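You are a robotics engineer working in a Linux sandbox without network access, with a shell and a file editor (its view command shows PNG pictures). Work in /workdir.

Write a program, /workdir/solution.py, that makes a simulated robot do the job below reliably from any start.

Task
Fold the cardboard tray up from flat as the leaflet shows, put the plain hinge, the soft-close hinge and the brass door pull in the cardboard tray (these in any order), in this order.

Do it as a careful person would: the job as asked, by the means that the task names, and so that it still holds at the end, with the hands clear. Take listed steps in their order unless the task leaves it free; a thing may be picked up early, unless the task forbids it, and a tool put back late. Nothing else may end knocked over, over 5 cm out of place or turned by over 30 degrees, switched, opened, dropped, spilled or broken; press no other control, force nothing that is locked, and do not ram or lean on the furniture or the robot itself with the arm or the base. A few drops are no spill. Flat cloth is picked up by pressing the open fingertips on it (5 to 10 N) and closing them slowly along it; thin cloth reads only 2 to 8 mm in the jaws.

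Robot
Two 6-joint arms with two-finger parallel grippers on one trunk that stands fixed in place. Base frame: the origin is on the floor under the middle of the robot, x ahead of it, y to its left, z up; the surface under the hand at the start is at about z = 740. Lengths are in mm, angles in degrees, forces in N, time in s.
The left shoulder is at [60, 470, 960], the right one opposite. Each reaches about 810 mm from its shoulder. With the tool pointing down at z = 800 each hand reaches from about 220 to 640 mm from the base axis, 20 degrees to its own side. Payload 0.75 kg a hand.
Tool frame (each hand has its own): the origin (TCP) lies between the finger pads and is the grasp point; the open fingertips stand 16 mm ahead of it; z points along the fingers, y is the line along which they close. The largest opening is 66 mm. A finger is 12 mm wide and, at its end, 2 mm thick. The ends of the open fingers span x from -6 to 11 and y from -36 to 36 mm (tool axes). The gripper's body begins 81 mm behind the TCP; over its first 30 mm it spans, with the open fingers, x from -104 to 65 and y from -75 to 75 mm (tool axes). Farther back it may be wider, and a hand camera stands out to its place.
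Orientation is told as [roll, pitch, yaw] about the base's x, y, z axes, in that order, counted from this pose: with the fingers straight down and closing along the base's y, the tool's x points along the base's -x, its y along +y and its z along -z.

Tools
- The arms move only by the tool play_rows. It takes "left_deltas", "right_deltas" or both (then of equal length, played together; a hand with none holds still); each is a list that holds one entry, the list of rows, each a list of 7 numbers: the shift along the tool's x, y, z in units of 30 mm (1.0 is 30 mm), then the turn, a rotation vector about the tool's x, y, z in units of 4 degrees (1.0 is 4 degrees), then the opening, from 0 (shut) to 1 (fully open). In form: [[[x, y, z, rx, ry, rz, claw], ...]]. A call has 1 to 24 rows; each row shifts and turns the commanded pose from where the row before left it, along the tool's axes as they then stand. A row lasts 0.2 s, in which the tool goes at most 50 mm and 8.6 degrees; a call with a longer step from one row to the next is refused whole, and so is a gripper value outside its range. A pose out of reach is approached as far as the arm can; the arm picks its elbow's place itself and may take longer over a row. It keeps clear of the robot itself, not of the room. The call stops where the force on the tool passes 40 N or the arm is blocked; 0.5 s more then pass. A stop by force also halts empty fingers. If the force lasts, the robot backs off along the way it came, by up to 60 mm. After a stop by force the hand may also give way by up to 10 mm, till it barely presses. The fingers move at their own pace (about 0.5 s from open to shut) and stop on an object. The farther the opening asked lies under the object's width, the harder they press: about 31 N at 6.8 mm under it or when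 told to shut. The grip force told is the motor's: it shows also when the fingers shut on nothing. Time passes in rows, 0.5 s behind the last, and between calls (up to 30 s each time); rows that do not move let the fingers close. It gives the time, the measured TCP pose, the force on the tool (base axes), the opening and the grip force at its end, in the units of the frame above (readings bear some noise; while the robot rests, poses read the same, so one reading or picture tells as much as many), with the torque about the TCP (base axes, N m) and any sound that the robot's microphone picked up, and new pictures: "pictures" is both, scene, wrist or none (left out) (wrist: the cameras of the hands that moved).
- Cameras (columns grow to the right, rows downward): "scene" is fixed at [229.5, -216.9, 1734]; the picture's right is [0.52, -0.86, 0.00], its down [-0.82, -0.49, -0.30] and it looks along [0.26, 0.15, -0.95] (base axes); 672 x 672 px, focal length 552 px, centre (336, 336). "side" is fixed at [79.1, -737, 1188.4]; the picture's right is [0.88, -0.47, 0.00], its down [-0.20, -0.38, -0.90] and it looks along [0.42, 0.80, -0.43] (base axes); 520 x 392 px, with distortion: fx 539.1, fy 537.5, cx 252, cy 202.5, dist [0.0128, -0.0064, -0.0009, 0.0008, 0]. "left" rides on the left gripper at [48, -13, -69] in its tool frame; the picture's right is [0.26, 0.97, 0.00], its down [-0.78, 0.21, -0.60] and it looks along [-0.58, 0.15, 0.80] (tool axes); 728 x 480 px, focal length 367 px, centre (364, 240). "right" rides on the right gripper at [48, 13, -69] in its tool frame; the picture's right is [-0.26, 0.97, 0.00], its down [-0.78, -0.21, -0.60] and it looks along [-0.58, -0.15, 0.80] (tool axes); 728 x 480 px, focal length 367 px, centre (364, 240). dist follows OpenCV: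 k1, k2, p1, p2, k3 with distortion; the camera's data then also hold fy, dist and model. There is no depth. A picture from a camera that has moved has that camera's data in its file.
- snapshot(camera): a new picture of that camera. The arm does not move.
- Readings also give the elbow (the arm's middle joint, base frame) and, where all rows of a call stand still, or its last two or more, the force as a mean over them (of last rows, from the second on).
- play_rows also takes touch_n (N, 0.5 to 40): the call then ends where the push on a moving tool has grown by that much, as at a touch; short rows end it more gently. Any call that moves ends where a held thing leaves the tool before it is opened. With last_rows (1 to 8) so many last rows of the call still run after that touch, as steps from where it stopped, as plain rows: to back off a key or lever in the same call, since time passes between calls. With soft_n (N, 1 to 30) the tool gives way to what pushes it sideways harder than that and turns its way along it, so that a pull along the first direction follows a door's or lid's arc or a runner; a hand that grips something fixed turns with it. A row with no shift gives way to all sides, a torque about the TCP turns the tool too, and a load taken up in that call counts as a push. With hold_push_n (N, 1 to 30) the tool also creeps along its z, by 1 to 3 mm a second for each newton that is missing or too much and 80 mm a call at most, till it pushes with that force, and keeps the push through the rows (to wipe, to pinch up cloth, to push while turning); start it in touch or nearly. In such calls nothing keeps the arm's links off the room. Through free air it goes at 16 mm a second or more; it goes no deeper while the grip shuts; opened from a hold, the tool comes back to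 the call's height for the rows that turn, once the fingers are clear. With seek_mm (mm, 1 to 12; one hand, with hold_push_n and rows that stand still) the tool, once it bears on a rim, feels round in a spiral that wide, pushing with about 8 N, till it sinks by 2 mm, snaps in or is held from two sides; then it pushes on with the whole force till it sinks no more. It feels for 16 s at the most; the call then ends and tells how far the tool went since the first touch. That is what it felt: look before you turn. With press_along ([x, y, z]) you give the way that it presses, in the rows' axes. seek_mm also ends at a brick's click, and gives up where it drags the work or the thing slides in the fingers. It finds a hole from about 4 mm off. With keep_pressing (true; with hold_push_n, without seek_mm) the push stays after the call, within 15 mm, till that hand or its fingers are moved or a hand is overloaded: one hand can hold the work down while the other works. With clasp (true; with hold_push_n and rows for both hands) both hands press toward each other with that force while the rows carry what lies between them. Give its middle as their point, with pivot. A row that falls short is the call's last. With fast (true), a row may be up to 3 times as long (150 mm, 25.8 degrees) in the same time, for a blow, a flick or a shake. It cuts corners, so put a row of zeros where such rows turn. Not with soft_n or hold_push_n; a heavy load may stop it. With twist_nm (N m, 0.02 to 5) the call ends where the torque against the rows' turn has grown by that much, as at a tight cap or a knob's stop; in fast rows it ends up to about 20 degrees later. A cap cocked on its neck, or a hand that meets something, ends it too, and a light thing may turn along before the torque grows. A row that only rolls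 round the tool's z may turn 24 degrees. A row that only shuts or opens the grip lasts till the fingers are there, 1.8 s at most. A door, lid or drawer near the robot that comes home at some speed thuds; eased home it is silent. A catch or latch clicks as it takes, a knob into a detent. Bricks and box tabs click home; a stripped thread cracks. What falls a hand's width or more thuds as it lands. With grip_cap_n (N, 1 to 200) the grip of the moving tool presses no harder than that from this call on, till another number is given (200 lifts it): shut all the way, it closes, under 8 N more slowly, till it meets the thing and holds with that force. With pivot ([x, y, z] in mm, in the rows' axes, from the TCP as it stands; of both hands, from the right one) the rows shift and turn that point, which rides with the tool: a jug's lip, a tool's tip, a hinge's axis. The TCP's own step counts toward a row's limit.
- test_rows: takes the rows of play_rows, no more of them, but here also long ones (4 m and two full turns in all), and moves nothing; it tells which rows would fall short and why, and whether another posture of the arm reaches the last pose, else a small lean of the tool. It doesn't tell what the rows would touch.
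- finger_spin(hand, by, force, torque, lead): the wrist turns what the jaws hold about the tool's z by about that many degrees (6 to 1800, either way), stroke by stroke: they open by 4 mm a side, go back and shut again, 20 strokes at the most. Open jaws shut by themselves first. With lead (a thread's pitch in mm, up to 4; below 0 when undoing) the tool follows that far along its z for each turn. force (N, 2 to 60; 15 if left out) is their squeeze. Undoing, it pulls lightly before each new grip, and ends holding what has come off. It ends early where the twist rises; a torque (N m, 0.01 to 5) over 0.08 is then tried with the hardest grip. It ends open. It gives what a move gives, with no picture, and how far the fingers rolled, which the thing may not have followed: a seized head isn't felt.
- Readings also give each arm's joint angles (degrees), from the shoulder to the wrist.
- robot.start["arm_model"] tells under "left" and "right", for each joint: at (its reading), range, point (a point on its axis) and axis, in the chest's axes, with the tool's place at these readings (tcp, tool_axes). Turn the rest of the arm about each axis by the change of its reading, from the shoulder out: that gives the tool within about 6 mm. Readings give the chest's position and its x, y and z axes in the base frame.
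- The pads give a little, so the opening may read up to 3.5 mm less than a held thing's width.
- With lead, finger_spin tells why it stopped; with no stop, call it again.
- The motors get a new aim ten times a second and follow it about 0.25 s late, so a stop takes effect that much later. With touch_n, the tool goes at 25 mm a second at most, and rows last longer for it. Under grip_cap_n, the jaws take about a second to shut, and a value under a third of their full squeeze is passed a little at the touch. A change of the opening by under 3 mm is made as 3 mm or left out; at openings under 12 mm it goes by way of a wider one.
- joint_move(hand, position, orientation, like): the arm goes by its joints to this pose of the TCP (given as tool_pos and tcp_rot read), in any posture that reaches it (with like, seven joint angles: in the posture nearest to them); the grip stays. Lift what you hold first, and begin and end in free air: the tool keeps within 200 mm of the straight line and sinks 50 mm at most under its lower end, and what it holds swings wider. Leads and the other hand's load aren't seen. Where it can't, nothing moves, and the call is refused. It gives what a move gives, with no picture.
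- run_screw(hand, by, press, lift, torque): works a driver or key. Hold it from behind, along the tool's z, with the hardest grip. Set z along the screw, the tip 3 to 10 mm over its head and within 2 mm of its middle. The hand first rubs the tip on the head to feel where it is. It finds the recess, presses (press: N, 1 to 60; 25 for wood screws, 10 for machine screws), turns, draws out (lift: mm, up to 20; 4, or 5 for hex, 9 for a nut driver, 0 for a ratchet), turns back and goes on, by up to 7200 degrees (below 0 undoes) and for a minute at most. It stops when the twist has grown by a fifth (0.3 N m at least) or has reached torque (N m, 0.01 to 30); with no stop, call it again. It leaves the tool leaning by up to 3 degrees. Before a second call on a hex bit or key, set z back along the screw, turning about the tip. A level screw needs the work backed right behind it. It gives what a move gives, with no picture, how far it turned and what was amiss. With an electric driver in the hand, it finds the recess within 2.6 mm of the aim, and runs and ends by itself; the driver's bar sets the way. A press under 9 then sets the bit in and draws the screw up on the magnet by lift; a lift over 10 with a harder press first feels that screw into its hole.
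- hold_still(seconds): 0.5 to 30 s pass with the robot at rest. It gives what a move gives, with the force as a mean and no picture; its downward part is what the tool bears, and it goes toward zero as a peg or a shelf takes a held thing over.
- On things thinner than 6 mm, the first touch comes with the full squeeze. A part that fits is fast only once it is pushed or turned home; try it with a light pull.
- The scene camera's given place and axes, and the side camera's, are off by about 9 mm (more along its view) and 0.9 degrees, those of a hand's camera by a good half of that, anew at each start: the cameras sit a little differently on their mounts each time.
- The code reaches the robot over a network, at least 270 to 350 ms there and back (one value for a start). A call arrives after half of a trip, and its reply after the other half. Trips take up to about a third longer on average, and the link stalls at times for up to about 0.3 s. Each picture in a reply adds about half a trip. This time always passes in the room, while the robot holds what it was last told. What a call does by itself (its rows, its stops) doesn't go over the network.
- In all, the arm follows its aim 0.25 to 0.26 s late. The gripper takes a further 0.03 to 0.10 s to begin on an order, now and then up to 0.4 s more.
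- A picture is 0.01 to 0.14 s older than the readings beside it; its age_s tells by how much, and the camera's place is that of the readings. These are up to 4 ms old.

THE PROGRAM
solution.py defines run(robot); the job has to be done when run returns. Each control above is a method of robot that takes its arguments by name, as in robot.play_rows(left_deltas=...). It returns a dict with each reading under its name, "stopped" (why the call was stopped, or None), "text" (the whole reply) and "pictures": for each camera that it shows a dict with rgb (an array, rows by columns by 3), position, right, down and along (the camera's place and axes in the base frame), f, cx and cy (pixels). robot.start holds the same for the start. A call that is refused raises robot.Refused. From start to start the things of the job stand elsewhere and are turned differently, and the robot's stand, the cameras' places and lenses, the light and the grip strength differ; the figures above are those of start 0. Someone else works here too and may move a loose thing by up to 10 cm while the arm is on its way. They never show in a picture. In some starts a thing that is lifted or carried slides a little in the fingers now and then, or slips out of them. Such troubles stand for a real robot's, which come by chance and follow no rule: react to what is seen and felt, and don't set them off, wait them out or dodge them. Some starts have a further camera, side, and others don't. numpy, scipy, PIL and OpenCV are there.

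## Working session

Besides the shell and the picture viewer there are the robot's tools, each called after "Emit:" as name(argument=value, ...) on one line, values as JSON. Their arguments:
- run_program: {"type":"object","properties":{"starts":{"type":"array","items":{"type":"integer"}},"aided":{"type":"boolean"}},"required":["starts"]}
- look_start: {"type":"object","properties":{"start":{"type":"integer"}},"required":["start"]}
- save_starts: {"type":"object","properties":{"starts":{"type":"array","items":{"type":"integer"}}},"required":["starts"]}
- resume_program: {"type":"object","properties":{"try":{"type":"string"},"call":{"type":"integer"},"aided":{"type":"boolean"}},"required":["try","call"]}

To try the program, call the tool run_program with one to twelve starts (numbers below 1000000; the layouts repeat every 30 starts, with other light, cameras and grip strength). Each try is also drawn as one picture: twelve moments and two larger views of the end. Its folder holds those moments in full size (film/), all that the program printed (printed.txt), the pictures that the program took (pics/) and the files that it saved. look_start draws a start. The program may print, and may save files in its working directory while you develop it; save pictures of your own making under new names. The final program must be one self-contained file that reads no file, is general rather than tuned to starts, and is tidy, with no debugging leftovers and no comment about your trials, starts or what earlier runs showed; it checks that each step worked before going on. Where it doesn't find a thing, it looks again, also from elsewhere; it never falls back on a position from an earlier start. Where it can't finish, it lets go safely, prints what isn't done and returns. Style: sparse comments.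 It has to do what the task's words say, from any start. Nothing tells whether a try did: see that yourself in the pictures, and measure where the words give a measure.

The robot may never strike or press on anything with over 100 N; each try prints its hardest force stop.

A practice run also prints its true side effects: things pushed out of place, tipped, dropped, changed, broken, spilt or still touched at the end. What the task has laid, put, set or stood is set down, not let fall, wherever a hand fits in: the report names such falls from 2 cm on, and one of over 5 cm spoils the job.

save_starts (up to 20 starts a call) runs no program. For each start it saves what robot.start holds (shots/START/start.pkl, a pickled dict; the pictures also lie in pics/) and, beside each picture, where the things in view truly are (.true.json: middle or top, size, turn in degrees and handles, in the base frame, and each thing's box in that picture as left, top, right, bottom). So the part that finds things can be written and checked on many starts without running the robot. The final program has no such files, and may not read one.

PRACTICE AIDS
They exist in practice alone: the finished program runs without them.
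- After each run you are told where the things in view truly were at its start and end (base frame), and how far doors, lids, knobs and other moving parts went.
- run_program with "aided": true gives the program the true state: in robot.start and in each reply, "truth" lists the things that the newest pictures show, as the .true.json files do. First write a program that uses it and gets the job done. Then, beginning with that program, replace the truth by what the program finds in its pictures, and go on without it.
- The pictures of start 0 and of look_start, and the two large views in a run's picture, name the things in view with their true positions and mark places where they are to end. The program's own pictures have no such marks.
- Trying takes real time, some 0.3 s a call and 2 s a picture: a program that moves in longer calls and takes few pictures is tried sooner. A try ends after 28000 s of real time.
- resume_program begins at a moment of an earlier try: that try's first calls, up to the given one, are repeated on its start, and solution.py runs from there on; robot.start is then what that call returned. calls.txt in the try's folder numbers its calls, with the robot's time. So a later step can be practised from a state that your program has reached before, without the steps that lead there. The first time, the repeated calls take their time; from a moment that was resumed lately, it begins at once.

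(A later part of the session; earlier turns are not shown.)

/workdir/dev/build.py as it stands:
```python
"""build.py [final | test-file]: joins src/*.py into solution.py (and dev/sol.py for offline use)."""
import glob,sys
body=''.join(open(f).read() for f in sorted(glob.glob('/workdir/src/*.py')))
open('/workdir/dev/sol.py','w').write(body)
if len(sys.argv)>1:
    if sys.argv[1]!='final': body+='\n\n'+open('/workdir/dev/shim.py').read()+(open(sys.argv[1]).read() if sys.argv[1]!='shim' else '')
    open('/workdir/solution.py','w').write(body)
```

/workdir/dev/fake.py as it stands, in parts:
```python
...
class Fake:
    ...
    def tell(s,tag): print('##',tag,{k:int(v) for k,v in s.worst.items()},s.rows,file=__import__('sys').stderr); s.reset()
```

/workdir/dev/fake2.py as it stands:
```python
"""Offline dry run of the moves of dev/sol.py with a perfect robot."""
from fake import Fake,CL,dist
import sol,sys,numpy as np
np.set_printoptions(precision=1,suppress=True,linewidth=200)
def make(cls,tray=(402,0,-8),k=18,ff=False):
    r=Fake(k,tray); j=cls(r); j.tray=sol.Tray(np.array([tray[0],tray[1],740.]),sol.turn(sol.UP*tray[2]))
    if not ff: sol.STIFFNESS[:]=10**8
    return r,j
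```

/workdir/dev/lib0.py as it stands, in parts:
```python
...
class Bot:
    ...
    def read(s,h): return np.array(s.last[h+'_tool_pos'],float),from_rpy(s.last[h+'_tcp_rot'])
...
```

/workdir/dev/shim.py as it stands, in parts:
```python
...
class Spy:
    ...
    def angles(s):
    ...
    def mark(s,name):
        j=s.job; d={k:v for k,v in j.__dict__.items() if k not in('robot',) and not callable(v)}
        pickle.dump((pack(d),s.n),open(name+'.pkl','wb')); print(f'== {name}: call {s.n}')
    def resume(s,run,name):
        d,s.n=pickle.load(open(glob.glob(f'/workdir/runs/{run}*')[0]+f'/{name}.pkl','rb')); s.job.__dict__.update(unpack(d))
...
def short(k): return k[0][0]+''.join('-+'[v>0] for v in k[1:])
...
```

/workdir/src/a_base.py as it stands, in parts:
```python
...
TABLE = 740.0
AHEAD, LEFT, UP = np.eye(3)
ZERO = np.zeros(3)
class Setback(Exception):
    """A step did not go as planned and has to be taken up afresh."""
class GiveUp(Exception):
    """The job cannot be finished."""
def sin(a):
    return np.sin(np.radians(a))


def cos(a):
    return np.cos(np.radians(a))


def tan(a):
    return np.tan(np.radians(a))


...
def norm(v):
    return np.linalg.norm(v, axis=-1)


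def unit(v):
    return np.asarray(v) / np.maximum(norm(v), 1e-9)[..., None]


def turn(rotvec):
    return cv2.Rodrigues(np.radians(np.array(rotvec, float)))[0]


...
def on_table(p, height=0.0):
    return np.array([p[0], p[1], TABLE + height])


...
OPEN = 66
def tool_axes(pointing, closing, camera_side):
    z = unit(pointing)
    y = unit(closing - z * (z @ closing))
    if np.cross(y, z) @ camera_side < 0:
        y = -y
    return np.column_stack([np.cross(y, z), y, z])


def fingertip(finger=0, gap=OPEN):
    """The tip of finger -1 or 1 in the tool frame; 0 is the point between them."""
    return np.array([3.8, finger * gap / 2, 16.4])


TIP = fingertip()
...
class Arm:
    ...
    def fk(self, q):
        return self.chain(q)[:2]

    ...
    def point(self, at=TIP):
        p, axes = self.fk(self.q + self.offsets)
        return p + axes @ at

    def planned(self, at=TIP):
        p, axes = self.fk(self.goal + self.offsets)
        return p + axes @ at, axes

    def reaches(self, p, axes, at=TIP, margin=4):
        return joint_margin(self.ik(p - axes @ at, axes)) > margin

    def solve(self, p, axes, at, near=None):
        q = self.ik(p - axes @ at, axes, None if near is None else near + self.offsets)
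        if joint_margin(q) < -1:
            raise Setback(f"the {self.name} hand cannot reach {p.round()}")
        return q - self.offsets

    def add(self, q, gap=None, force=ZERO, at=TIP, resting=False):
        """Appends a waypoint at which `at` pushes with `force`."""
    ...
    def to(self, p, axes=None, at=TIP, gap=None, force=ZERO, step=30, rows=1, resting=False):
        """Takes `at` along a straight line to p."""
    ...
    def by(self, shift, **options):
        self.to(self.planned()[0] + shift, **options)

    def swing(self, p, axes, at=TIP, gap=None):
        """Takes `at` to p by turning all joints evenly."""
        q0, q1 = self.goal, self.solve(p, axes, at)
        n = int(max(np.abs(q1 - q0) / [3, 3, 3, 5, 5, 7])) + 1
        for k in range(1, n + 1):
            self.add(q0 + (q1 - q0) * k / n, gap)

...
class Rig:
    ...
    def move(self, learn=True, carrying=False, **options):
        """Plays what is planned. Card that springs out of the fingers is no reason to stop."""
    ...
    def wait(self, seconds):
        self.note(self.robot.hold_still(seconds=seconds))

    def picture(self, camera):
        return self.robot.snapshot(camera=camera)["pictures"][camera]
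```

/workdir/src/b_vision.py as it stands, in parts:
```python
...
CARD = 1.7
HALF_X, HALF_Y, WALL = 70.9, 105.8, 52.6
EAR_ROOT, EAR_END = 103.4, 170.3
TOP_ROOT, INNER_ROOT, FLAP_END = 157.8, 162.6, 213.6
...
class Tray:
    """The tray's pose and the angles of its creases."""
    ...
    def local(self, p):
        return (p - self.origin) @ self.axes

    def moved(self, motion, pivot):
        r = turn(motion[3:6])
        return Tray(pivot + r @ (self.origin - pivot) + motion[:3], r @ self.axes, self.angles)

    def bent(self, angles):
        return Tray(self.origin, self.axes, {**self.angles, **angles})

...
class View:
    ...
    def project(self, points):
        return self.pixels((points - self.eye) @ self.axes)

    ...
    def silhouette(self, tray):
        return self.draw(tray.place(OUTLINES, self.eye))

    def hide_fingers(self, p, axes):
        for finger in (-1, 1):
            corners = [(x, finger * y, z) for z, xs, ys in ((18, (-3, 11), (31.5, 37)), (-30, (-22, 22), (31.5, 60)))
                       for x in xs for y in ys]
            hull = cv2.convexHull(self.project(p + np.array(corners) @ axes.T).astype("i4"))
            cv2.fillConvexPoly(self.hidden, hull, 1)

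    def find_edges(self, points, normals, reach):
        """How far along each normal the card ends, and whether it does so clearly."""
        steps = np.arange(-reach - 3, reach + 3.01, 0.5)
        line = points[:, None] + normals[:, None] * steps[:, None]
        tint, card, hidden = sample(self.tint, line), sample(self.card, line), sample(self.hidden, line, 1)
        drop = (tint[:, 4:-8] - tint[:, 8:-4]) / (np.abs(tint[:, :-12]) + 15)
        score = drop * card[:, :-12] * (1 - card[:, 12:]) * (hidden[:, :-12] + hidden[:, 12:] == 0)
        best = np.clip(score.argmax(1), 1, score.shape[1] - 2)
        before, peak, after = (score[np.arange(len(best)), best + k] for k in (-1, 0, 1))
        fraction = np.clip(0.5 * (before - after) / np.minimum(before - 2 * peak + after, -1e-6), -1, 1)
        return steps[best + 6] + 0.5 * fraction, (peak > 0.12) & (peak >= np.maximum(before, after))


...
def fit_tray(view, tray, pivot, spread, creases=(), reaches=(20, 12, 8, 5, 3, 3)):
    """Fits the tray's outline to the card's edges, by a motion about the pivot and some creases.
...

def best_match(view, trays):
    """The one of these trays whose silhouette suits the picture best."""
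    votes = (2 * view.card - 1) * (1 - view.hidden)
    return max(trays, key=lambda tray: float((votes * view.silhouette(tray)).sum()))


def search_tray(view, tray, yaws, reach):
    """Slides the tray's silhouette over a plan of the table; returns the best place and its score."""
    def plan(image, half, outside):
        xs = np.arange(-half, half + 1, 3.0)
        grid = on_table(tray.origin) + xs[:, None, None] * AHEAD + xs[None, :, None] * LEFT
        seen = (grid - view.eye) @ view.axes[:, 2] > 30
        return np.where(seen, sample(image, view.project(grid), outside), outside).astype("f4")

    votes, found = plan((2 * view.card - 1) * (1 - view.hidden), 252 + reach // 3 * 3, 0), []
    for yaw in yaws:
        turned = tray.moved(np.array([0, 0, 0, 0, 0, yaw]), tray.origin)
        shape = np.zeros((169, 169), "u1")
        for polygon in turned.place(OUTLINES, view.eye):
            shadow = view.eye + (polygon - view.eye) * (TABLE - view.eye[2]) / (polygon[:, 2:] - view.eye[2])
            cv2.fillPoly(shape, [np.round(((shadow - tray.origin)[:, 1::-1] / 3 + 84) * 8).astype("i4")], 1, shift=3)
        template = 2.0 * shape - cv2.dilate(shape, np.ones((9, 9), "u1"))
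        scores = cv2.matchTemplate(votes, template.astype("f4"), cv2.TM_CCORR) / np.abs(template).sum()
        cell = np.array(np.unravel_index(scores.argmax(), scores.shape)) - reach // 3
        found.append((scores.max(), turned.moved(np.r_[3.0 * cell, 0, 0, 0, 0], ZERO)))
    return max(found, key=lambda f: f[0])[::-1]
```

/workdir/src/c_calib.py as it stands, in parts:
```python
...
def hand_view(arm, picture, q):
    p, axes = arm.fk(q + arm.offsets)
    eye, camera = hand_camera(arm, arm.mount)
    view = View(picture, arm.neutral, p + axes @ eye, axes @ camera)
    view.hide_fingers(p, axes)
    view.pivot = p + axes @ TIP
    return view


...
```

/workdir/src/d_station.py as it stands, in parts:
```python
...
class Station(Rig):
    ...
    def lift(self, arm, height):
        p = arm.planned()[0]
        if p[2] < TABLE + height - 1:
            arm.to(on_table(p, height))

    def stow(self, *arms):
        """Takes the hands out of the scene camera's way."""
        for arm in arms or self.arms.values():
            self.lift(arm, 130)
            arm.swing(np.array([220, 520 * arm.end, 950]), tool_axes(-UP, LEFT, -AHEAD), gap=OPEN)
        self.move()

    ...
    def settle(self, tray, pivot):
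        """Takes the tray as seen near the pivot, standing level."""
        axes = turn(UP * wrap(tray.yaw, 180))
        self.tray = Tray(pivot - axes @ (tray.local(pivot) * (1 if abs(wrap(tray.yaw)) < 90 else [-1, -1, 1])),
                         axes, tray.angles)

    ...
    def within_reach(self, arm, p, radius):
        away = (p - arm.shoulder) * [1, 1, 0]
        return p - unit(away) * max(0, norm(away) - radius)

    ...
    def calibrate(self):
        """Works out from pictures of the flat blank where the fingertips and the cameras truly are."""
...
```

View /workdir/dev/b.png

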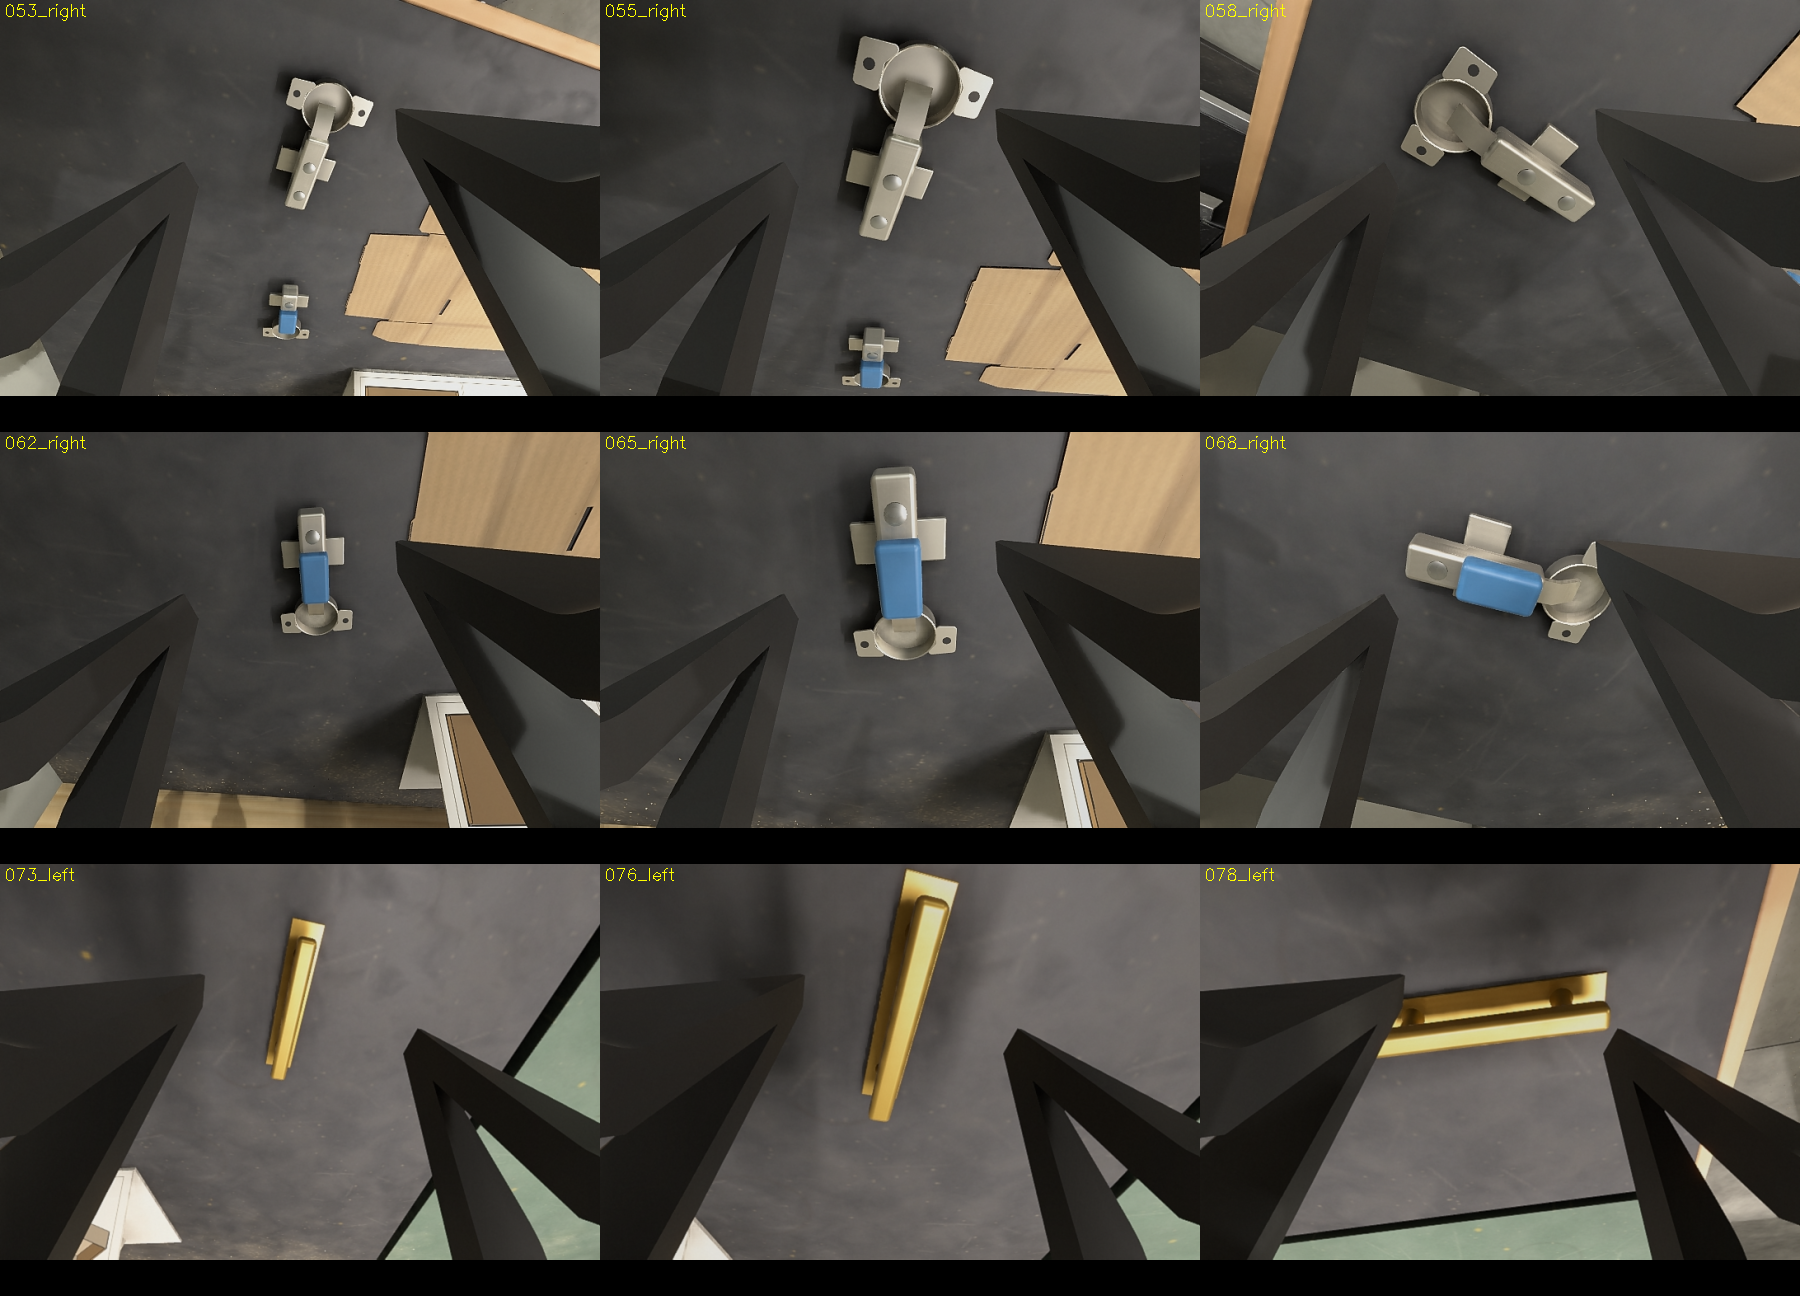

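View /workdir/dev/a.png

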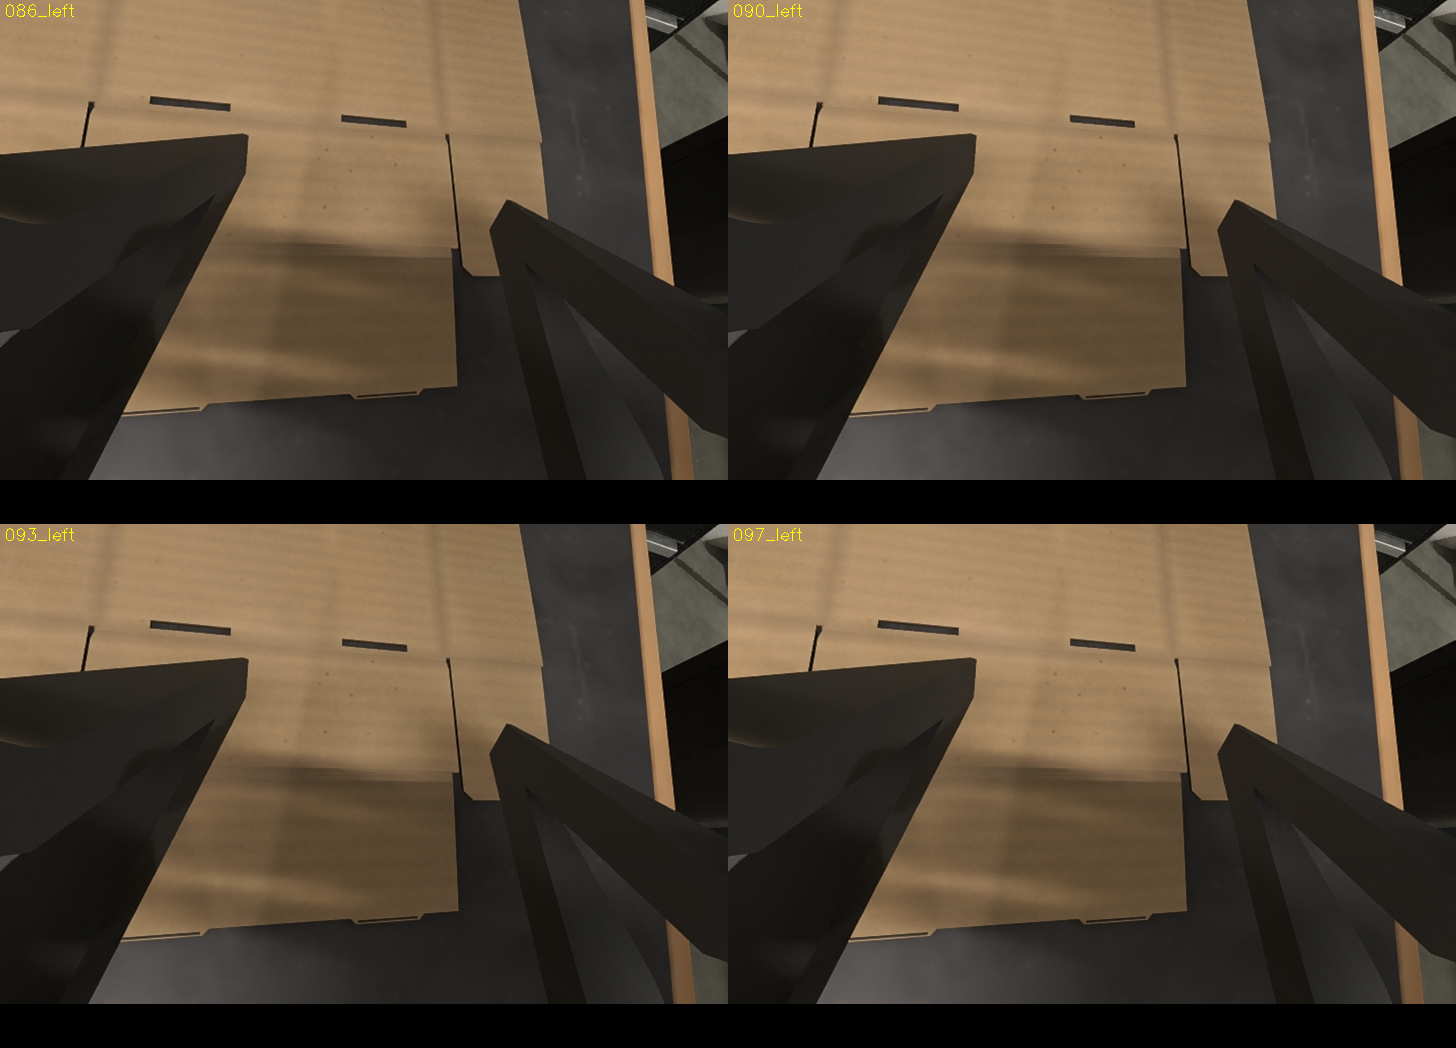

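```bash
cd /workdir; cat dev/fake.py; cat dev/f5.py | head -40; ls -la --time-style=full-iso runs/044_start18 runs/044_start12 | head -30
```

```text
"""Offline stand-in: follows the commands exactly and reports joint margins and clearances."""
import pickle
from lib1 import *
from scipy.spatial.transform import Rotation as Rot
def rpy(R): return Rot.from_matrix(R@R0.T).as_euler('xyz',degrees=True)
BOX=[((-104,-25,-125),(-55,25,-81)),((-60,-75,-111),(40,75,-81)),((30,-35,-100),(68,35,-60)),((-35,-40,-230),(35,40,-111))]
def cloud():
    P=[]
    for a,b in BOX:
        g=np.stack(np.meshgrid(*[np.linspace(u,v,max(2,int((v-u)/14)+1)) for u,v in zip(a,b)]),-1).reshape(-1,3); P.append(g)
    return np.vstack(P)
CL=cloud()
def dist(P):
    return np.min([np.linalg.norm(np.maximum(np.maximum(np.array(a)-P,P-np.array(b)),0),axis=1).min() for a,b in BOX])
class Fake:
    def __init__(s,k=18,tray=(405,0,-10)):
        s.start=pickle.load(open(f'/workdir/shots/{k}/start.pkl','rb')); s.state=dict(s.start); s.tray=tray; s.rows=0
        s.pose={h:(np.array(s.start[h+'_tool_pos']),from_rpy(s.start[h+'_tcp_rot'])) for h in SIDES}; s.q={h:np.array(s.start[h+'_joint angles'])[[0,1,3,4,5,6]] for h in SIDES}
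        s.start['truth']=s.reply()['truth']; s.reset()
    def reset(s): s.worst=dict(margin=99,hands=999,slab=999,xmax=0,low=999,over=999)
    def reply(s):
        r=dict(s.state); r.update(stopped=None,text='',pictures={c:None for c in ('scene','side','left','right')},truth=[dict(name='cardboard tray',centre=[s.tray[0],s.tray[1],741],yaw=s.tray[2]+90)]); return r
    def snapshot(s,**k): return s.reply()
    hold_still=snapshot
    def play_rows(s,**kw):
        R={h:kw[h+'_deltas'][0] for h in SIDES if h+'_deltas' in kw}; w=s.worst
        for i in range(len(list(R.values())[0])):
            s.rows+=1
            for h,rows in R.items():
                r=np.array(rows[i]); p,Q=s.pose[h]; s.pose[h]=p+Q@r[:3]*30,Q@rv(r[3:6]*4); s.q[h]=ik(h,*s.pose[h],s.q[h])
                s.state.update({h+'_tool_pos':s.pose[h][0],h+'_tcp_rot':rpy(s.pose[h][1]),h+'_joint angles':np.insert(s.q[h],2,0),h+'_finger_gap':max(r[6]*66,57 if kw.get('grip_cap_n',200)<99 or 39<r[6]*66<41 else 0)})
                w['margin']=min(w['margin'],margin(s.q[h]))
            C={h:s.pose[h][0]+CL@s.pose[h][1].T for h in SIDES}
            w['hands']=min(w['hands'],dist((C['left']-s.pose['right'][0])@s.pose['right'][1])); A=np.vstack(list(C.values()))
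            w['slab']=min(w['slab'],np.hypot(np.maximum(A[:,0]-190,0),np.maximum(A[:,2]-833,0)).min()); w['xmax']=max(w['xmax'],(A[:,0]-.35*(A[:,2]-740)).max()); w['low']=min(w['low'],A[:,2].min()-740)
            B=(A-[s.tray[0],s.tray[1],740])@Rz(s.tray[2]); B=B[(np.abs(np.abs(B[:,0])-71)<12)&(np.abs(B[:,1])<175)]
            if len(B): w['over']=min(w['over'],B[:,2].min())
        return s.reply()
    def tell(s,tag): print('##',tag,{k:int(v) for k,v in s.worst.items()},s.rows,file=__import__('sys').stderr); s.reset()
from fake import *
c=np.array([402,0,740.]); F=Rz(-8); X,Y=F[:,0],F[:,1]
for e in (1,-1):
  m=Y*e; ha,hb=('left','right')[::e]
  R=tool(-UP+m*tand(20),Y,-X); print('hold',ik(hb,c+F@[0,-e*55,2]-R@tip(),R))
  for az,lean in ((50,40),(65,30),(60,35)):
   for spin in (0,30,60,90,330,300,270):
        sx=1; xa=45; Ra=tool(-UP,Y,-X); pa=c+F@[sx*xa,e*103,25]-Ra@tip()
        d=sx*X*sind(az)+m*cosd(az); Rb=tool(-UP+d*tand(lean),d,np.cross(d,UP)*-e*sx)@Rz(spin*e); pb=c+F@[-sx*52,e*104,56]-Rb@tip()
        A=pa+CL@Ra.T; B=pb+CL@Rb.T; hands=dist((A-pb)@Rb); Z=np.vstack([A,B]); slab=np.hypot(np.maximum(Z[:,0]-190,0),np.maximum(Z[:,2]-833,0)).min()
        print(e,az,lean,spin,ik(hb,pb,Rb),np.array([hands,slab,Z[:,2].min()-793]),'cam',F.T@Rb[:,0])
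runs/044_start12:
total 14740
drwxr-xr-x  4 agent agent     4096 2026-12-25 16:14:07.257189415 +0000 .
drwxr-xr-x 49 agent agent     4096 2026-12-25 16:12:20.637184918 +0000 ..
-rw-r--r--  1 agent agent     2906 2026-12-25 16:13:19.760679012 +0000 cal.pkl
-rw-r--r--  1 agent agent     1281 1970-01-01 00:00:00.000000000 +0000 calls.txt
drwxr-xr-x  2 agent agent     4096 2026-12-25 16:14:07.217189414 +0000 film
-rw-r--r--  1 agent agent  1117507 1970-01-01 00:00:00.000000000 +0000 film.png
-rw-r--r--  1 agent agent 13908570 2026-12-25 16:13:59.961189108 +0000 log.pkl
drwxr-xr-x  2 agent agent     4096 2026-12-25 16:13:54.975111319 +0000 pics
-rw-r--r--  1 agent agent      389 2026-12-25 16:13:46.258100694 +0000 printed.txt
-rw-r--r--  1 agent agent    34987 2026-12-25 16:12:20.530975087 +0000 solution.py

runs/044_start18:
total 13068
drwxr-xr-x  4 agent agent     4096 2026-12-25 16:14:18.637189895 +0000 .
drwxr-xr-x 49 agent agent     4096 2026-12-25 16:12:20.637184918 +0000 ..
-rw-r--r--  1 agent agent     2906 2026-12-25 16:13:17.980348318 +0000 cal.pkl
-rw-r--r--  1 agent agent     1492 1970-01-01 00:00:00.000000000 +0000 calls.txt
drwxr-xr-x  2 agent agent     4096 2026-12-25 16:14:18.629189895 +0000 film
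-rw-r--r--  1 agent agent  1124157 1970-01-01 00:00:00.000000000 +0000 film.png
-rw-r--r--  1 agent agent 12187804 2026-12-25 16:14:11.469189593 +0000 log.pkl
drwxr-xr-x  2 agent agent     4096 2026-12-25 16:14:11.440400256 +0000 pics
-rw-r--r--  1 agent agent      375 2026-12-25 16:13:42.813188384 +0000 printed.txt
-rw-r--r--  1 agent agent    34987 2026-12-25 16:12:20.643150238 +0000 solution.py
```

```bash
cd /workdir; python3 - <<'E'
s=open('src/b_vision.py').read()
old=s[s.index('    def hide_fingers(self, p, axes):'):s.index('    def find_edges(')]
new='''    def hide(self, corners):
        ahead = corners[(corners - self.eye) @ self.axes[:, 2] > 20]
        if len(ahead) > 2:
            cv2.fillConvexPoly(self.hidden, cv2.convexHull(self.project(ahead).astype("i4")), 1)

    def hide_hand(self, p, axes, gap=OPEN, slack=0.0):
        """Masks a hand's fingers and, given some slack, the rest of it."""
        def taper(*sections):
            return np.array([(x, y, z) for z, xs, ys in sections
                             for x in np.add(xs, [-slack, slack]) for y in np.add(ys, [-slack, slack])])

        inner = gap / 2 - 1.5
        finger = taper((18 + slack, (-3, 11), (inner, inner + 5.5)), (-30, (-22, 22), (inner, inner + 28.5)))
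        parts = [finger, finger * [1, -1, 1]]
        if slack:
            parts += [taper((-30, (-22, 22), (-inner - 28, inner + 28)), (-81, (-104, 68), (-75, 75))),
                      taper((-81, (-104, 68), (-75, 75)), (-230, (-60, 60), (-60, 60)))]
        for part in parts:
            self.hide(p + part @ axes.T)

'''
s=s.replace(old,new)
old=s[s.index('def best_match('):s.index('def search_tray(')]
new='''def flap_angles(end, outer, bend):
    return {("outer", end): outer, ("top", end): 0.3 * bend, ("inner", end): 0.7 * bend}


def scan_crease(view, tray, crease):
    """Tries a crease, or a whole end flap, at all angles; keeps it as it is unless another suits clearly better."""
    def score(tray):
        return float((votes * view.silhouette(tray)).sum())

    votes = (2 * view.card - 1) * (1 - view.hidden)
    if crease[0] == "outer":
        options = [flap_angles(crease[1], outer, bend) for outer in range(0, 91, 6) for bend in range(0, 181, 10)]
    else:
        options = [{crease: angle} for angle in range(0, 100, 4)]
    best = max(map(tray.bent, options), key=score)
    return best if score(best) > score(tray) + 150 else tray


'''
s=s.replace(old,new)
open('src/b_vision.py','w').write(s)
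s=open('src/c_calib.py').read()
s=s.replace("view.hide_fingers(p, axes)","view.hide_hand(p, axes)")
open('src/c_calib.py','w').write(s)
s=open('src/d_station.py').read()
s+='''
    def ready(self, arm):
        """Plans the way to where the hand's camera shows its end of the tray."""
        outward = self.tray.y * arm.end
        p = self.within_reach(arm, self.tray.at(0, arm.end * 200, 115), 560)
        if norm(arm.planned()[0] - p) > 10 or arm.gap < OPEN:
            self.lift(arm, 85)
            arm.swing(p, tool_axes(-UP - outward * tan(5), self.tray.x, outward), gap=OPEN)

    def inspect(self, end, *unsure):
        """Looks at one end of the tray and brings its pose and its creases up to date."""
        arm, other = self.arms[end], self.arms[-end]
        self.ready(arm)
        self.move()
        view = hand_view(arm, self.picture(arm.name), arm.q)
        view.hide_hand(*other.fk(other.q + other.offsets), other.width, slack=5)
        pivot, expected = self.tray.at(0, end * 150), Tray(on_table(self.tray.origin), self.tray.axes, self.tray.angles)
        creases = [c for c, angle in expected.angles.items()
                   if (c[0] == "wall" or c[-1] == end) and (angle or c in unsure)]
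        for search in (False, True):
            tray = search_tray(view, expected, range(-12, 13, 2), 45)[0] if search else expected
            for _ in range(2):
                for crease in unsure:
                    tray = scan_crease(view, tray, crease) if crease[0] in ("wall", "ear", "outer") else tray
                tray, share, _ = fit_tray(view, tray, pivot, [5, 5, 1.2, 0.25, 0.25, 2], creases)
                seen, tray = tray, Tray(on_table(tray.origin), turn(UP * tray.yaw), tray.angles)
            self.share = share
            if share > 0.55:
                return self.settle(seen, pivot)
        raise Setback("the tray is not where it was")
'''
open('src/d_station.py','w').write(s)
open('src/e_fold.py','w').write('''

# ---------------------------------------------------------------- folding

HOME, HOME_YAW = np.array([402, 0, TABLE]), -8
HOLD = 14


def finger_toward(axes, direction, gap=OPEN):
    return fingertip(np.sign(axes[:, 1] @ direction), gap)


def flap_face(outer, top, inner, distance):
    """In the tray's y and z: a point on the inner wall's outer face, and the normal into that face."""
    def along(angle):
        return np.array([cos(angle), sin(angle)])

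    last = outer + top + inner
    middle = [HALF_Y, CARD / 2] + 52 * along(outer) + 4.8 * along(outer + top) + distance * along(last)
    return middle - CARD / 2 * along(last + 90), along(last + 90)


class Folder(Station):
    """Folds the tray: one hand holds it down while the other works at its own end."""

    def leaning(self, end, lean):
        return tool_axes(-UP - end * self.tray.y * tan(lean), self.tray.y, -self.tray.x)

    def expect(self, angles):
        self.tray = self.tray.bent(angles)

    def confirm(self, crease, least):
        if self.tray.angles[crease] < least:
            raise Setback(f"the {crease[0]} crease stands at only {self.tray.angles[crease]:.0f} degrees")

    def hold(self, end, x, y, lean, *unsure):
        """Holds the tray down at (x, y) for work at that end."""
        holder = self.arms[-end]
        self.lift(holder, 100)
        holder.swing(self.tray.at(x, y, 100), self.leaning(-end, lean), gap=0)
        self.inspect(end, *unsure)
        holder.to(self.tray.at(x, y, 12))
        self.move()
        holder.to(on_table(holder.planned()[0], CARD + 1), force=-UP * HOLD, resting=True)
        self.move()
        self.inspect(end)

    def unpress(self, arm):
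        p = arm.point()
        arm.to(p, force=-UP * 8, rows=3, resting=True)
        arm.to(p + UP * 12, rows=4)

    def release(self, end):
        holder = self.arms[-end]
        self.unpress(holder)
        self.lift(holder, 85)
        self.move()
        self.ready(holder)
        self.move()

    def peel(self, end, x, length, radius, top):
        """Presses a fingertip against a flat flap's far edge and carries that edge up."""
        arm, holder, outward = self.arms[end], self.arms[-end], self.tray.y * end
        axes, edge = self.leaning(end, 5), self.tray.at(x, end * length)
        at, push, sink = finger_toward(axes, outward), 4.5, (1, 2.2, 0.2, 3.2)[self.failures % 4]
        arm.swing(edge + outward * 4 + UP * 85, axes, at)
        arm.to(edge + outward * 4 + UP * 7, at=at)
        self.move()
        arm.to(edge + outward * 4 - UP * sink, at=at, step=3)
        self.move(learn=False)
        arm.to(edge - UP * sink, at=at, force=-outward * push, rows=6)
        holder.by(ZERO, force=-UP * HOLD + outward * push * 0.7, rows=6, resting=True)
        self.move()
        edge, angle = np.r_[arm.point(at)[:2], edge[2]], -np.degrees(sink / radius)
        while angle < top:
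            angle += np.degrees(np.interp(angle, [0, 8, 20], [0.5, 0.8, 2]) / radius)
            radial = outward * cos(angle) + UP * sin(angle)
            arm.add(arm.solve(edge + (radial - outward) * radius, axes, at, arm.goal), at=at,
                    force=-radial * push * np.interp(angle, [20, 50], [1, 0.7]))
        self.move()
        holder.by(ZERO, force=-UP * HOLD, resting=True)
        p = arm.point(at)
        arm.to(p + UP * 3, at=at, rows=3)
        arm.to(np.r_[(edge + outward * 15)[:2], p[2] + 8], at=at)
        self.move()

    def pinch(self, arm, p, axes, gaps):
        for gap in (*gaps, 0, 0, 0):
            arm.to(p, axes, gap=gap)
        self.move()
        if not 0.3 < arm.width < 6:
            raise Setback("the fingers missed the card")

    def wall_axes(self, side, angle):
        """The directions up a long wall and into the tray from it."""
        across = self.tray.x * side
        return across * cos(angle) + UP * sin(angle), UP * cos(angle) - across * sin(angle)

    def roll(self, side, end):
        """Takes a raised ear and bends its wall up with it."""
        arm, outward, root = self.arms[end], self.tray.y * end, self.tray.at(side * HALF_X, end * EAR_ROOT, CARD / 2)

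        def pose(angle):
            up, inward = self.wall_axes(side, angle)
            along = outward * cos(42) + inward * sin(42)
            return root + up * 28 + along * 44, tool_axes(-along * cos(25) - up * sin(25),
                                                          inward * cos(42) - outward * sin(42), self.tray.x * side)

        p, axes = pose(0)
        lower = finger_toward(axes, -UP)
        under = np.r_[(p + axes @ (lower - TIP))[:2], root[2] + 5]
        arm.swing(under + outward * 35 + UP * 50, axes, lower)
        arm.to(under + outward * 35, at=lower)
        self.move()
        arm.to(under, at=lower, step=10)
        self.move()
        self.pinch(arm, p, axes, (50, 34, 18))
        for angle in range(5, 61, 5):
            arm.to(*pose(angle), force=self.wall_axes(side, angle)[1] * 1.5)
        self.move()
        for angle in range(55, 29, -5):
            arm.to(*pose(angle))
        arm.by(ZERO, gap=30, rows=3)
        arm.by(-arm.planned()[1][:, 2] * 45)
        self.move()
        self.expect({("wall", side): 28, ("ear", side, end): 20})

    def flatten(self, side, end):
        """Pushes a bent ear back into line with its wall."""
        arm, outward = self.arms[end], self.tray.y * end
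        up, inward = self.wall_axes(side, self.tray.angles["wall", side])
        p = self.tray.at(side * HALF_X, end * (EAR_ROOT + 50), CARD / 2) + up * 22
        arm.swing(p + inward * 50, tool_axes(-UP - outward * tan(15), self.tray.x, outward), gap=0)
        arm.to(p + inward * 20)
        self.move()
        arm.to(p - inward * 1.5, step=5)
        arm.by(ZERO, rows=8)
        self.move(learn=False)
        arm.to(p + inward * 20, step=8)
        self.expect({("ear", side, end): 7})

    def start_wall(self, side, end):
        """Gives a long wall enough of a bend for a finger to get under it."""
        wall, ear = ("wall", side), ("ear", side, end)
        self.hold(end, side * 55, -end * 20, 30, wall, ear)
        if self.tray.angles[wall] < 15:
            if self.tray.angles[ear] < 11:
                self.peel(end, side * 90, EAR_END, EAR_END - EAR_ROOT, 42)
                self.inspect(end, ear)
                self.confirm(ear, 11)
            self.roll(side, end)
            self.inspect(end, wall, ear)
        if self.tray.angles[ear] > 12:
            self.flatten(side, end)
            self.inspect(end, wall, ear)
        self.confirm(wall, 15)
        self.release(end)

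    def raise_wall(self, side, end):
        """Bends a long wall well past upright, so that it springs back to upright."""
        arm, wall = self.arms[end], ("wall", side)
        self.hold(end, -side * 15, -end * 65, 20, wall)
        across, outward, lean = self.tray.x * side, self.tray.y * end, 18
        axes = tool_axes(-UP - across * tan(lean) - outward * tan(20 if side > 0 else 10), across, outward)
        at, root = finger_toward(axes, across), self.tray.at(side * HALF_X, end * 65)

        def contact(angle):
            up, inward = self.wall_axes(side, angle)
            along_finger = self.wall_axes(side, max(angle, 85 - lean))[0]
            return root + up * WALL - along_finger * 12 + (UP - inward) * CARD / 2

        arm.swing(root + across * 60 + UP * 85, axes, at)
        arm.to(root + across * 58 + UP * 12, at=at)
        self.move()
        for angle in np.linspace(26, 148, 21):
            push = self.wall_axes(side, angle)[1] * np.interp(angle, [26, 40], [0, 1.8])
            arm.to(contact(angle), at=at, force=push, step=8)
        self.move()
        self.wait(8)
        for angle in np.linspace(148, 70, 6):
            arm.to(contact(angle), at=at)
        self.expect({wall: 85})
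        self.inspect(end, wall)
        self.confirm(wall, 78)
        self.release(end)

    def fold_ear(self, side, end):
        """Takes an ear from above and bends it well past square."""
        arm, ear = self.arms[end], ("ear", side, end)
        up, inward = self.wall_axes(side, self.tray.angles["wall", side])
        outward, root = self.tray.y * end, self.tray.at(side * HALF_X, end * EAR_ROOT, CARD / 2)

        def pose(angle):
            along, normal = outward * cos(angle) + inward * sin(angle), inward * cos(angle) - outward * sin(angle)
            return root + up * 32 + along * 48, tool_axes(-up, normal, along * side), normal

        start = self.tray.angles[ear]
        p, axes, _ = pose(start)
        arm.swing(p + UP * 60, axes, gap=40)
        self.move()
        arm.to(p, step=15)
        self.move()
        self.pinch(arm, p, axes, (25, 10))
        for angle in np.linspace(start, 157, 28)[1:]:
            p, axes, normal = pose(angle)
            arm.to(p, axes, force=normal * 0.4)
        self.move()
        self.wait(7)
        for angle in np.linspace(157, 92, 12)[1:]:
            arm.to(*pose(angle)[:2])
        arm.by(ZERO, gap=24, rows=3)
        self.lift(arm, 90)
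        self.expect({ear: 93})
        self.inspect(end, ear)
        self.confirm(ear, 70)

    def fold_ears(self, end):
        ears = [("ear", side, end) for side in (-1, 1)]
        self.hold(end, 0, -end * 135, 10, *ears)
        for ear in ears:
            if self.tray.angles[ear] < 70:
                self.fold_ear(*ear[1:])
        self.release(end)

    def rear(self, end):
        """Gets under a peeled end flap, stands it up and bends its inner wall over."""
        arm, outward, axes = self.arms[end], self.tray.y * end, self.leaning(end, 28)
        at = finger_toward(axes, outward)

        def reach(y, z, **options):
            arm.to(self.tray.at(0, end * y, z), at=at, **options)

        arm.swing(self.tray.at(0, end * 230, 70), axes, at)
        reach(226, 30)
        reach(224, 5, step=10)
        self.move()
        reach(207, 4, step=6)
        for outer, bend in ((3, 15), (20, 28), (45, 35), (70, 38), (90, 40), (90, 60), (90, 80), (90, 100), (90, 115)):
            p, normal = flap_face(outer, bend / 2, bend / 2, 38)
            reach(*p, force=(outward * normal[0] + UP * normal[1]) * (0.5 if bend < 50 else 1.1), step=8)
        self.move()
        self.wait(4)
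        for outer, bend in ((90, 90), (88, 62), (70, 58), (45, 55), (30, 50)):
            reach(*flap_face(outer, bend / 2, bend / 2, 38)[0], step=15)
        arm.by(outward * 15 + UP * 75)
        self.move()
        self.expect(flap_angles(end, 51, 96))

    def tuck(self, end):
        """Rolls the inner wall over the ears and down, with the other finger behind the outer wall."""
        arm, outward = self.arms[end], self.tray.y * end

        def reach(y, z, lean, gap, **options):
            axes = self.leaning(end, lean)
            arm.to(self.tray.at(45, end * y, z), axes, finger_toward(axes, -outward, gap), gap, **options)

        axes = self.leaning(end, 25)
        arm.swing(self.tray.at(45, end * 175, 125), axes, finger_toward(axes, -outward))
        reach(165, 75, 25, OPEN, step=20)
        self.move()
        for outer, bend in [(50, 55), (70, 55)] + [(90, b) for b in (58, 75, *range(90, 161, 10), 172)]:
            top, lean = np.clip(bend - 128, 8, 54), np.clip(170 - bend, 0, 25)
            p, normal = flap_face(outer, top, bend - top, 30)
            gap = (HALF_Y + CARD / 2 - p[0]) / cos(lean) + np.interp(bend, [60, 100], [16, 0])
            reach(*p, lean, min(gap, OPEN) if outer == 90 else OPEN, step=8,
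                  force=(outward * normal[0] * (bend < 90) + UP * normal[1]) * 1.1)
        self.move()

    def latch(self, end):
        """The holder moves to the end's ridge and presses the tabs home while the other hand pinches the wall."""
        arm, holder, outward = self.arms[end], self.arms[-end], self.tray.y * end
        pointing = -UP + (self.tray.x * sin(58) + outward * cos(58)) * tan(35)
        ridge, clicks = self.tray.at(-52, end * 101.5, 56), self.clicks
        self.unpress(holder)
        holder.by(UP * 62)
        holder.to(ridge - outward * 90 + UP * 14, tool_axes(pointing, np.cross(pointing, outward), -outward))
        self.move()
        holder.to(ridge + UP * 12)
        self.move()
        holder.to(ridge, step=3)
        self.move(learn=False)
        holder.to(ridge, force=-UP * 11, rows=4, resting=True)
        self.move()
        arm.by(ZERO, gap=0, rows=6)
        self.move(grip_cap_n=6)
        holder.to(ridge, force=-UP * 18, rows=4, resting=True)
        self.move()
        self.unpress(holder)
        holder.by(UP * 10 - outward * 90)
        self.move()
        arm.by(ZERO, gap=OPEN, rows=4)
        self.lift(arm, 100)
        self.move(grip_cap_n=200)
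        self.ready(holder)
        self.expect({("outer", end): 90, ("top", end): 88, ("inner", end): 92})
        return self.clicks > clicks

    def close_end(self, end):
        outer, top, inner = flap = ("outer", end), ("top", end), ("inner", end)
        self.hold(end, -25, -end * 42, 15, *flap)
        if self.tray.angles[outer] < 35:
            if sum(self.tray.angles[c] for c in flap) < 12:
                self.peel(end, 0, FLAP_END, FLAP_END - TOP_ROOT - 2.4, 55)
                self.inspect(end, *flap)
                if sum(self.tray.angles[c] for c in flap) < 12:
                    raise Setback("the end flap still lies flat")
            self.rear(end)
            self.inspect(end, *flap)
            self.confirm(outer, 35)
        self.tuck(end)
        clicked = self.latch(end)
        self.inspect(end, *flap)
        self.confirm(outer, 82)
        if not clicked:
            print("no click")

    def drag(self):
        """Slides the tray toward its working place with two fingertips pressed on its floor."""
        tray = self.tray
        motion = np.r_[(HOME - tray.origin)[:2], 0, 0, 0, HOME_YAW - tray.yaw]
        ends = (1, -1) if tray.origin[1] > 0 else (-1, 1)
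        leans = (20,) if any(tray.angles.values()) else (20, 35)
        for share, lean, spin, end in itertools.product((1, 0.5, 0.25), leans, (0, 30, 60, -30)[:3 * len(leans) - 2], ends):
            arm, inward = self.arms[end], turn(UP * spin * end) @ tray.y * -end
            axes = tool_axes(-UP + inward * tan(lean), np.cross(inward, UP), -inward)
            count = int(share * (norm(motion[:3]) + 2 * abs(motion[5])) / 6) + 2
            path = [(t.at(0, end * 40, CARD + 1), t.axes @ tray.axes.T @ axes)
                    for t in (tray.moved(motion * k, tray.origin) for k in np.linspace(0, share, count))]
            if all(arm.reaches(p + UP * h, a) for p, a in (path[0], path[-1]) for h in (0, 90)):
                break
        else:
            raise GiveUp("the tray is out of reach")
        arm.swing(path[0][0] + UP * 90, axes, gap=OPEN)
        arm.to(path[0][0] + UP * 10)
        self.move()
        arm.to(path[0][0], force=-UP * 12, resting=True)
        self.move()
        for (before, _), (p, axes) in zip(path, path[1:]):
            arm.to(p, axes, force=-UP * 12 + unit(p - before) * 3.5)
        self.move()
        self.unpress(arm)
        self.move()

    def centre(self):
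        for _ in range(6):
            if norm((self.tray.origin - HOME)[:2]) < 12 and abs(self.tray.yaw - HOME_YAW) < 4:
                return
            self.drag()
            self.survey()
        raise Setback("the tray does not slide into place")
''')
E
cat > dev/x2.py <<'E'
def watch(spy,j):
    ins=j.inspect
    def inspect(end,*u):
        spy.tag=(end,u)
        try: ins(end,*u)
        finally:
            t=spy.tray(); e=j.tray.local(t.at(0,end*150))-[0,end*150,0]
            print(f'look{end:+d} {spy.n} s{j.share:.2f}',e,f'{j.tray.yaw-t.yaw:.1f}',' '.join(f'{short(k)}{j.tray.angles[k]:.0f}/{v:.0f}' for k,v in t.angles.items() if (k[0]=='wall' or k[-1]==end) and max(abs(v),abs(j.tray.angles[k]))>2))
    j.inspect=inspect
    sv=j.survey
    def survey():
        spy.tag='survey'; v=sv(); t=spy.tray(); print('survey',spy.n,j.tray.origin,f'{j.tray.yaw:.1f}',t.origin,t.yaw); return v
    j.survey=survey
def test(spy):
    j=spy.job=Folder(spy); j.failures=0; watch(spy,j)
    if spy.start['t']>1: spy.resume('044_start18','cal')
    else: j.calibrate()
    j.centre(); spy.mark('home')
    steps=[(j.start_wall,-1,1),(j.start_wall,1,-1),(j.raise_wall,-1,1),(j.raise_wall,1,-1),(j.fold_ears,1),(j.fold_ears,-1),(j.close_end,1),(j.close_end,-1)]
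    for i,(f,*a) in enumerate(steps):
        f(*a); spy.mark(f's{i}')
E
cat > dev/f7.py <<'E'
from fake2 import *
S=sol
class J(S.Folder):
    def inspect(s,end,*u):
        s.ready(s.arms[end]); s.move()
        if len(u)==1 and u[0][0]=='ear' and s.tray.angles[u[0]]==0: s.expect({u[0]:16})
        if len(u)==3 and s.peeled and s.tray.angles[u[2]]==0: s.expect({u[2]:20})
        s.peeled=False
    def peel(s,*a): super().peel(*a); s.peeled=True
    def pinch(s,*a):
        try: super().pinch(*a)
        except S.Setback: pass
    def survey(s): s.stow()
for tray in eval(sys.argv[1]):
  r,j=make(J,tray); j.failures=0; j.peeled=False; j.stow(); r.tell('stow')
  for f,*a in [(j.start_wall,-1,1),(j.start_wall,1,-1),(j.raise_wall,-1,1),(j.raise_wall,1,-1),(j.fold_ears,1),(j.fold_ears,-1),(j.close_end,1),(j.close_end,-1)]:
    try: f(*a)
    except S.Setback as e: print(e)
    r.tell(f.__name__+str(a))
E
cd dev; python3 build.py x2.py; python3 f7.py '[(402,0,-8)]'
```

```text
no click
no click## stow {'margin': 38, 'hands': 155, 'slab': 192, 'xmax': 385, 'low': 285, 'over': 332} 24
## start_wall[-1, 1] {'margin': 26, 'hands': 64, 'slab': 32, 'xmax': 486, 'low': 22, 'over': 53} 284
## start_wall[1, -1] {'margin': 7, 'hands': 59, 'slab': 99, 'xmax': 556, 'low': 16, 'over': 54} 586
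## raise_wall[-1, 1] {'margin': 28, 'hands': 10, 'slab': 16, 'xmax': 477, 'low': 63, 'over': 71} 680
## raise_wall[1, -1] {'margin': 8, 'hands': 31, 'slab': 137, 'xmax': 557, 'low': 45, 'over': 66} 791
## fold_ears[1] {'margin': 3, 'hands': 32, 'slab': 77, 'xmax': 540, 'low': 76, 'over': 79} 1013
## fold_ears[-1] {'margin': 13, 'hands': 29, 'slab': 37, 'xmax': 502, 'low': 77, 'over': 79} 1233
## close_end[1] {'margin': 13, 'hands': 14, 'slab': 47, 'xmax': 541, 'low': 61, 'over': 72} 1567
## close_end[-1] {'margin': 23, 'hands': 15, 'slab': 27, 'xmax': 499, 'low': 63, 'over': 70} 1894
```

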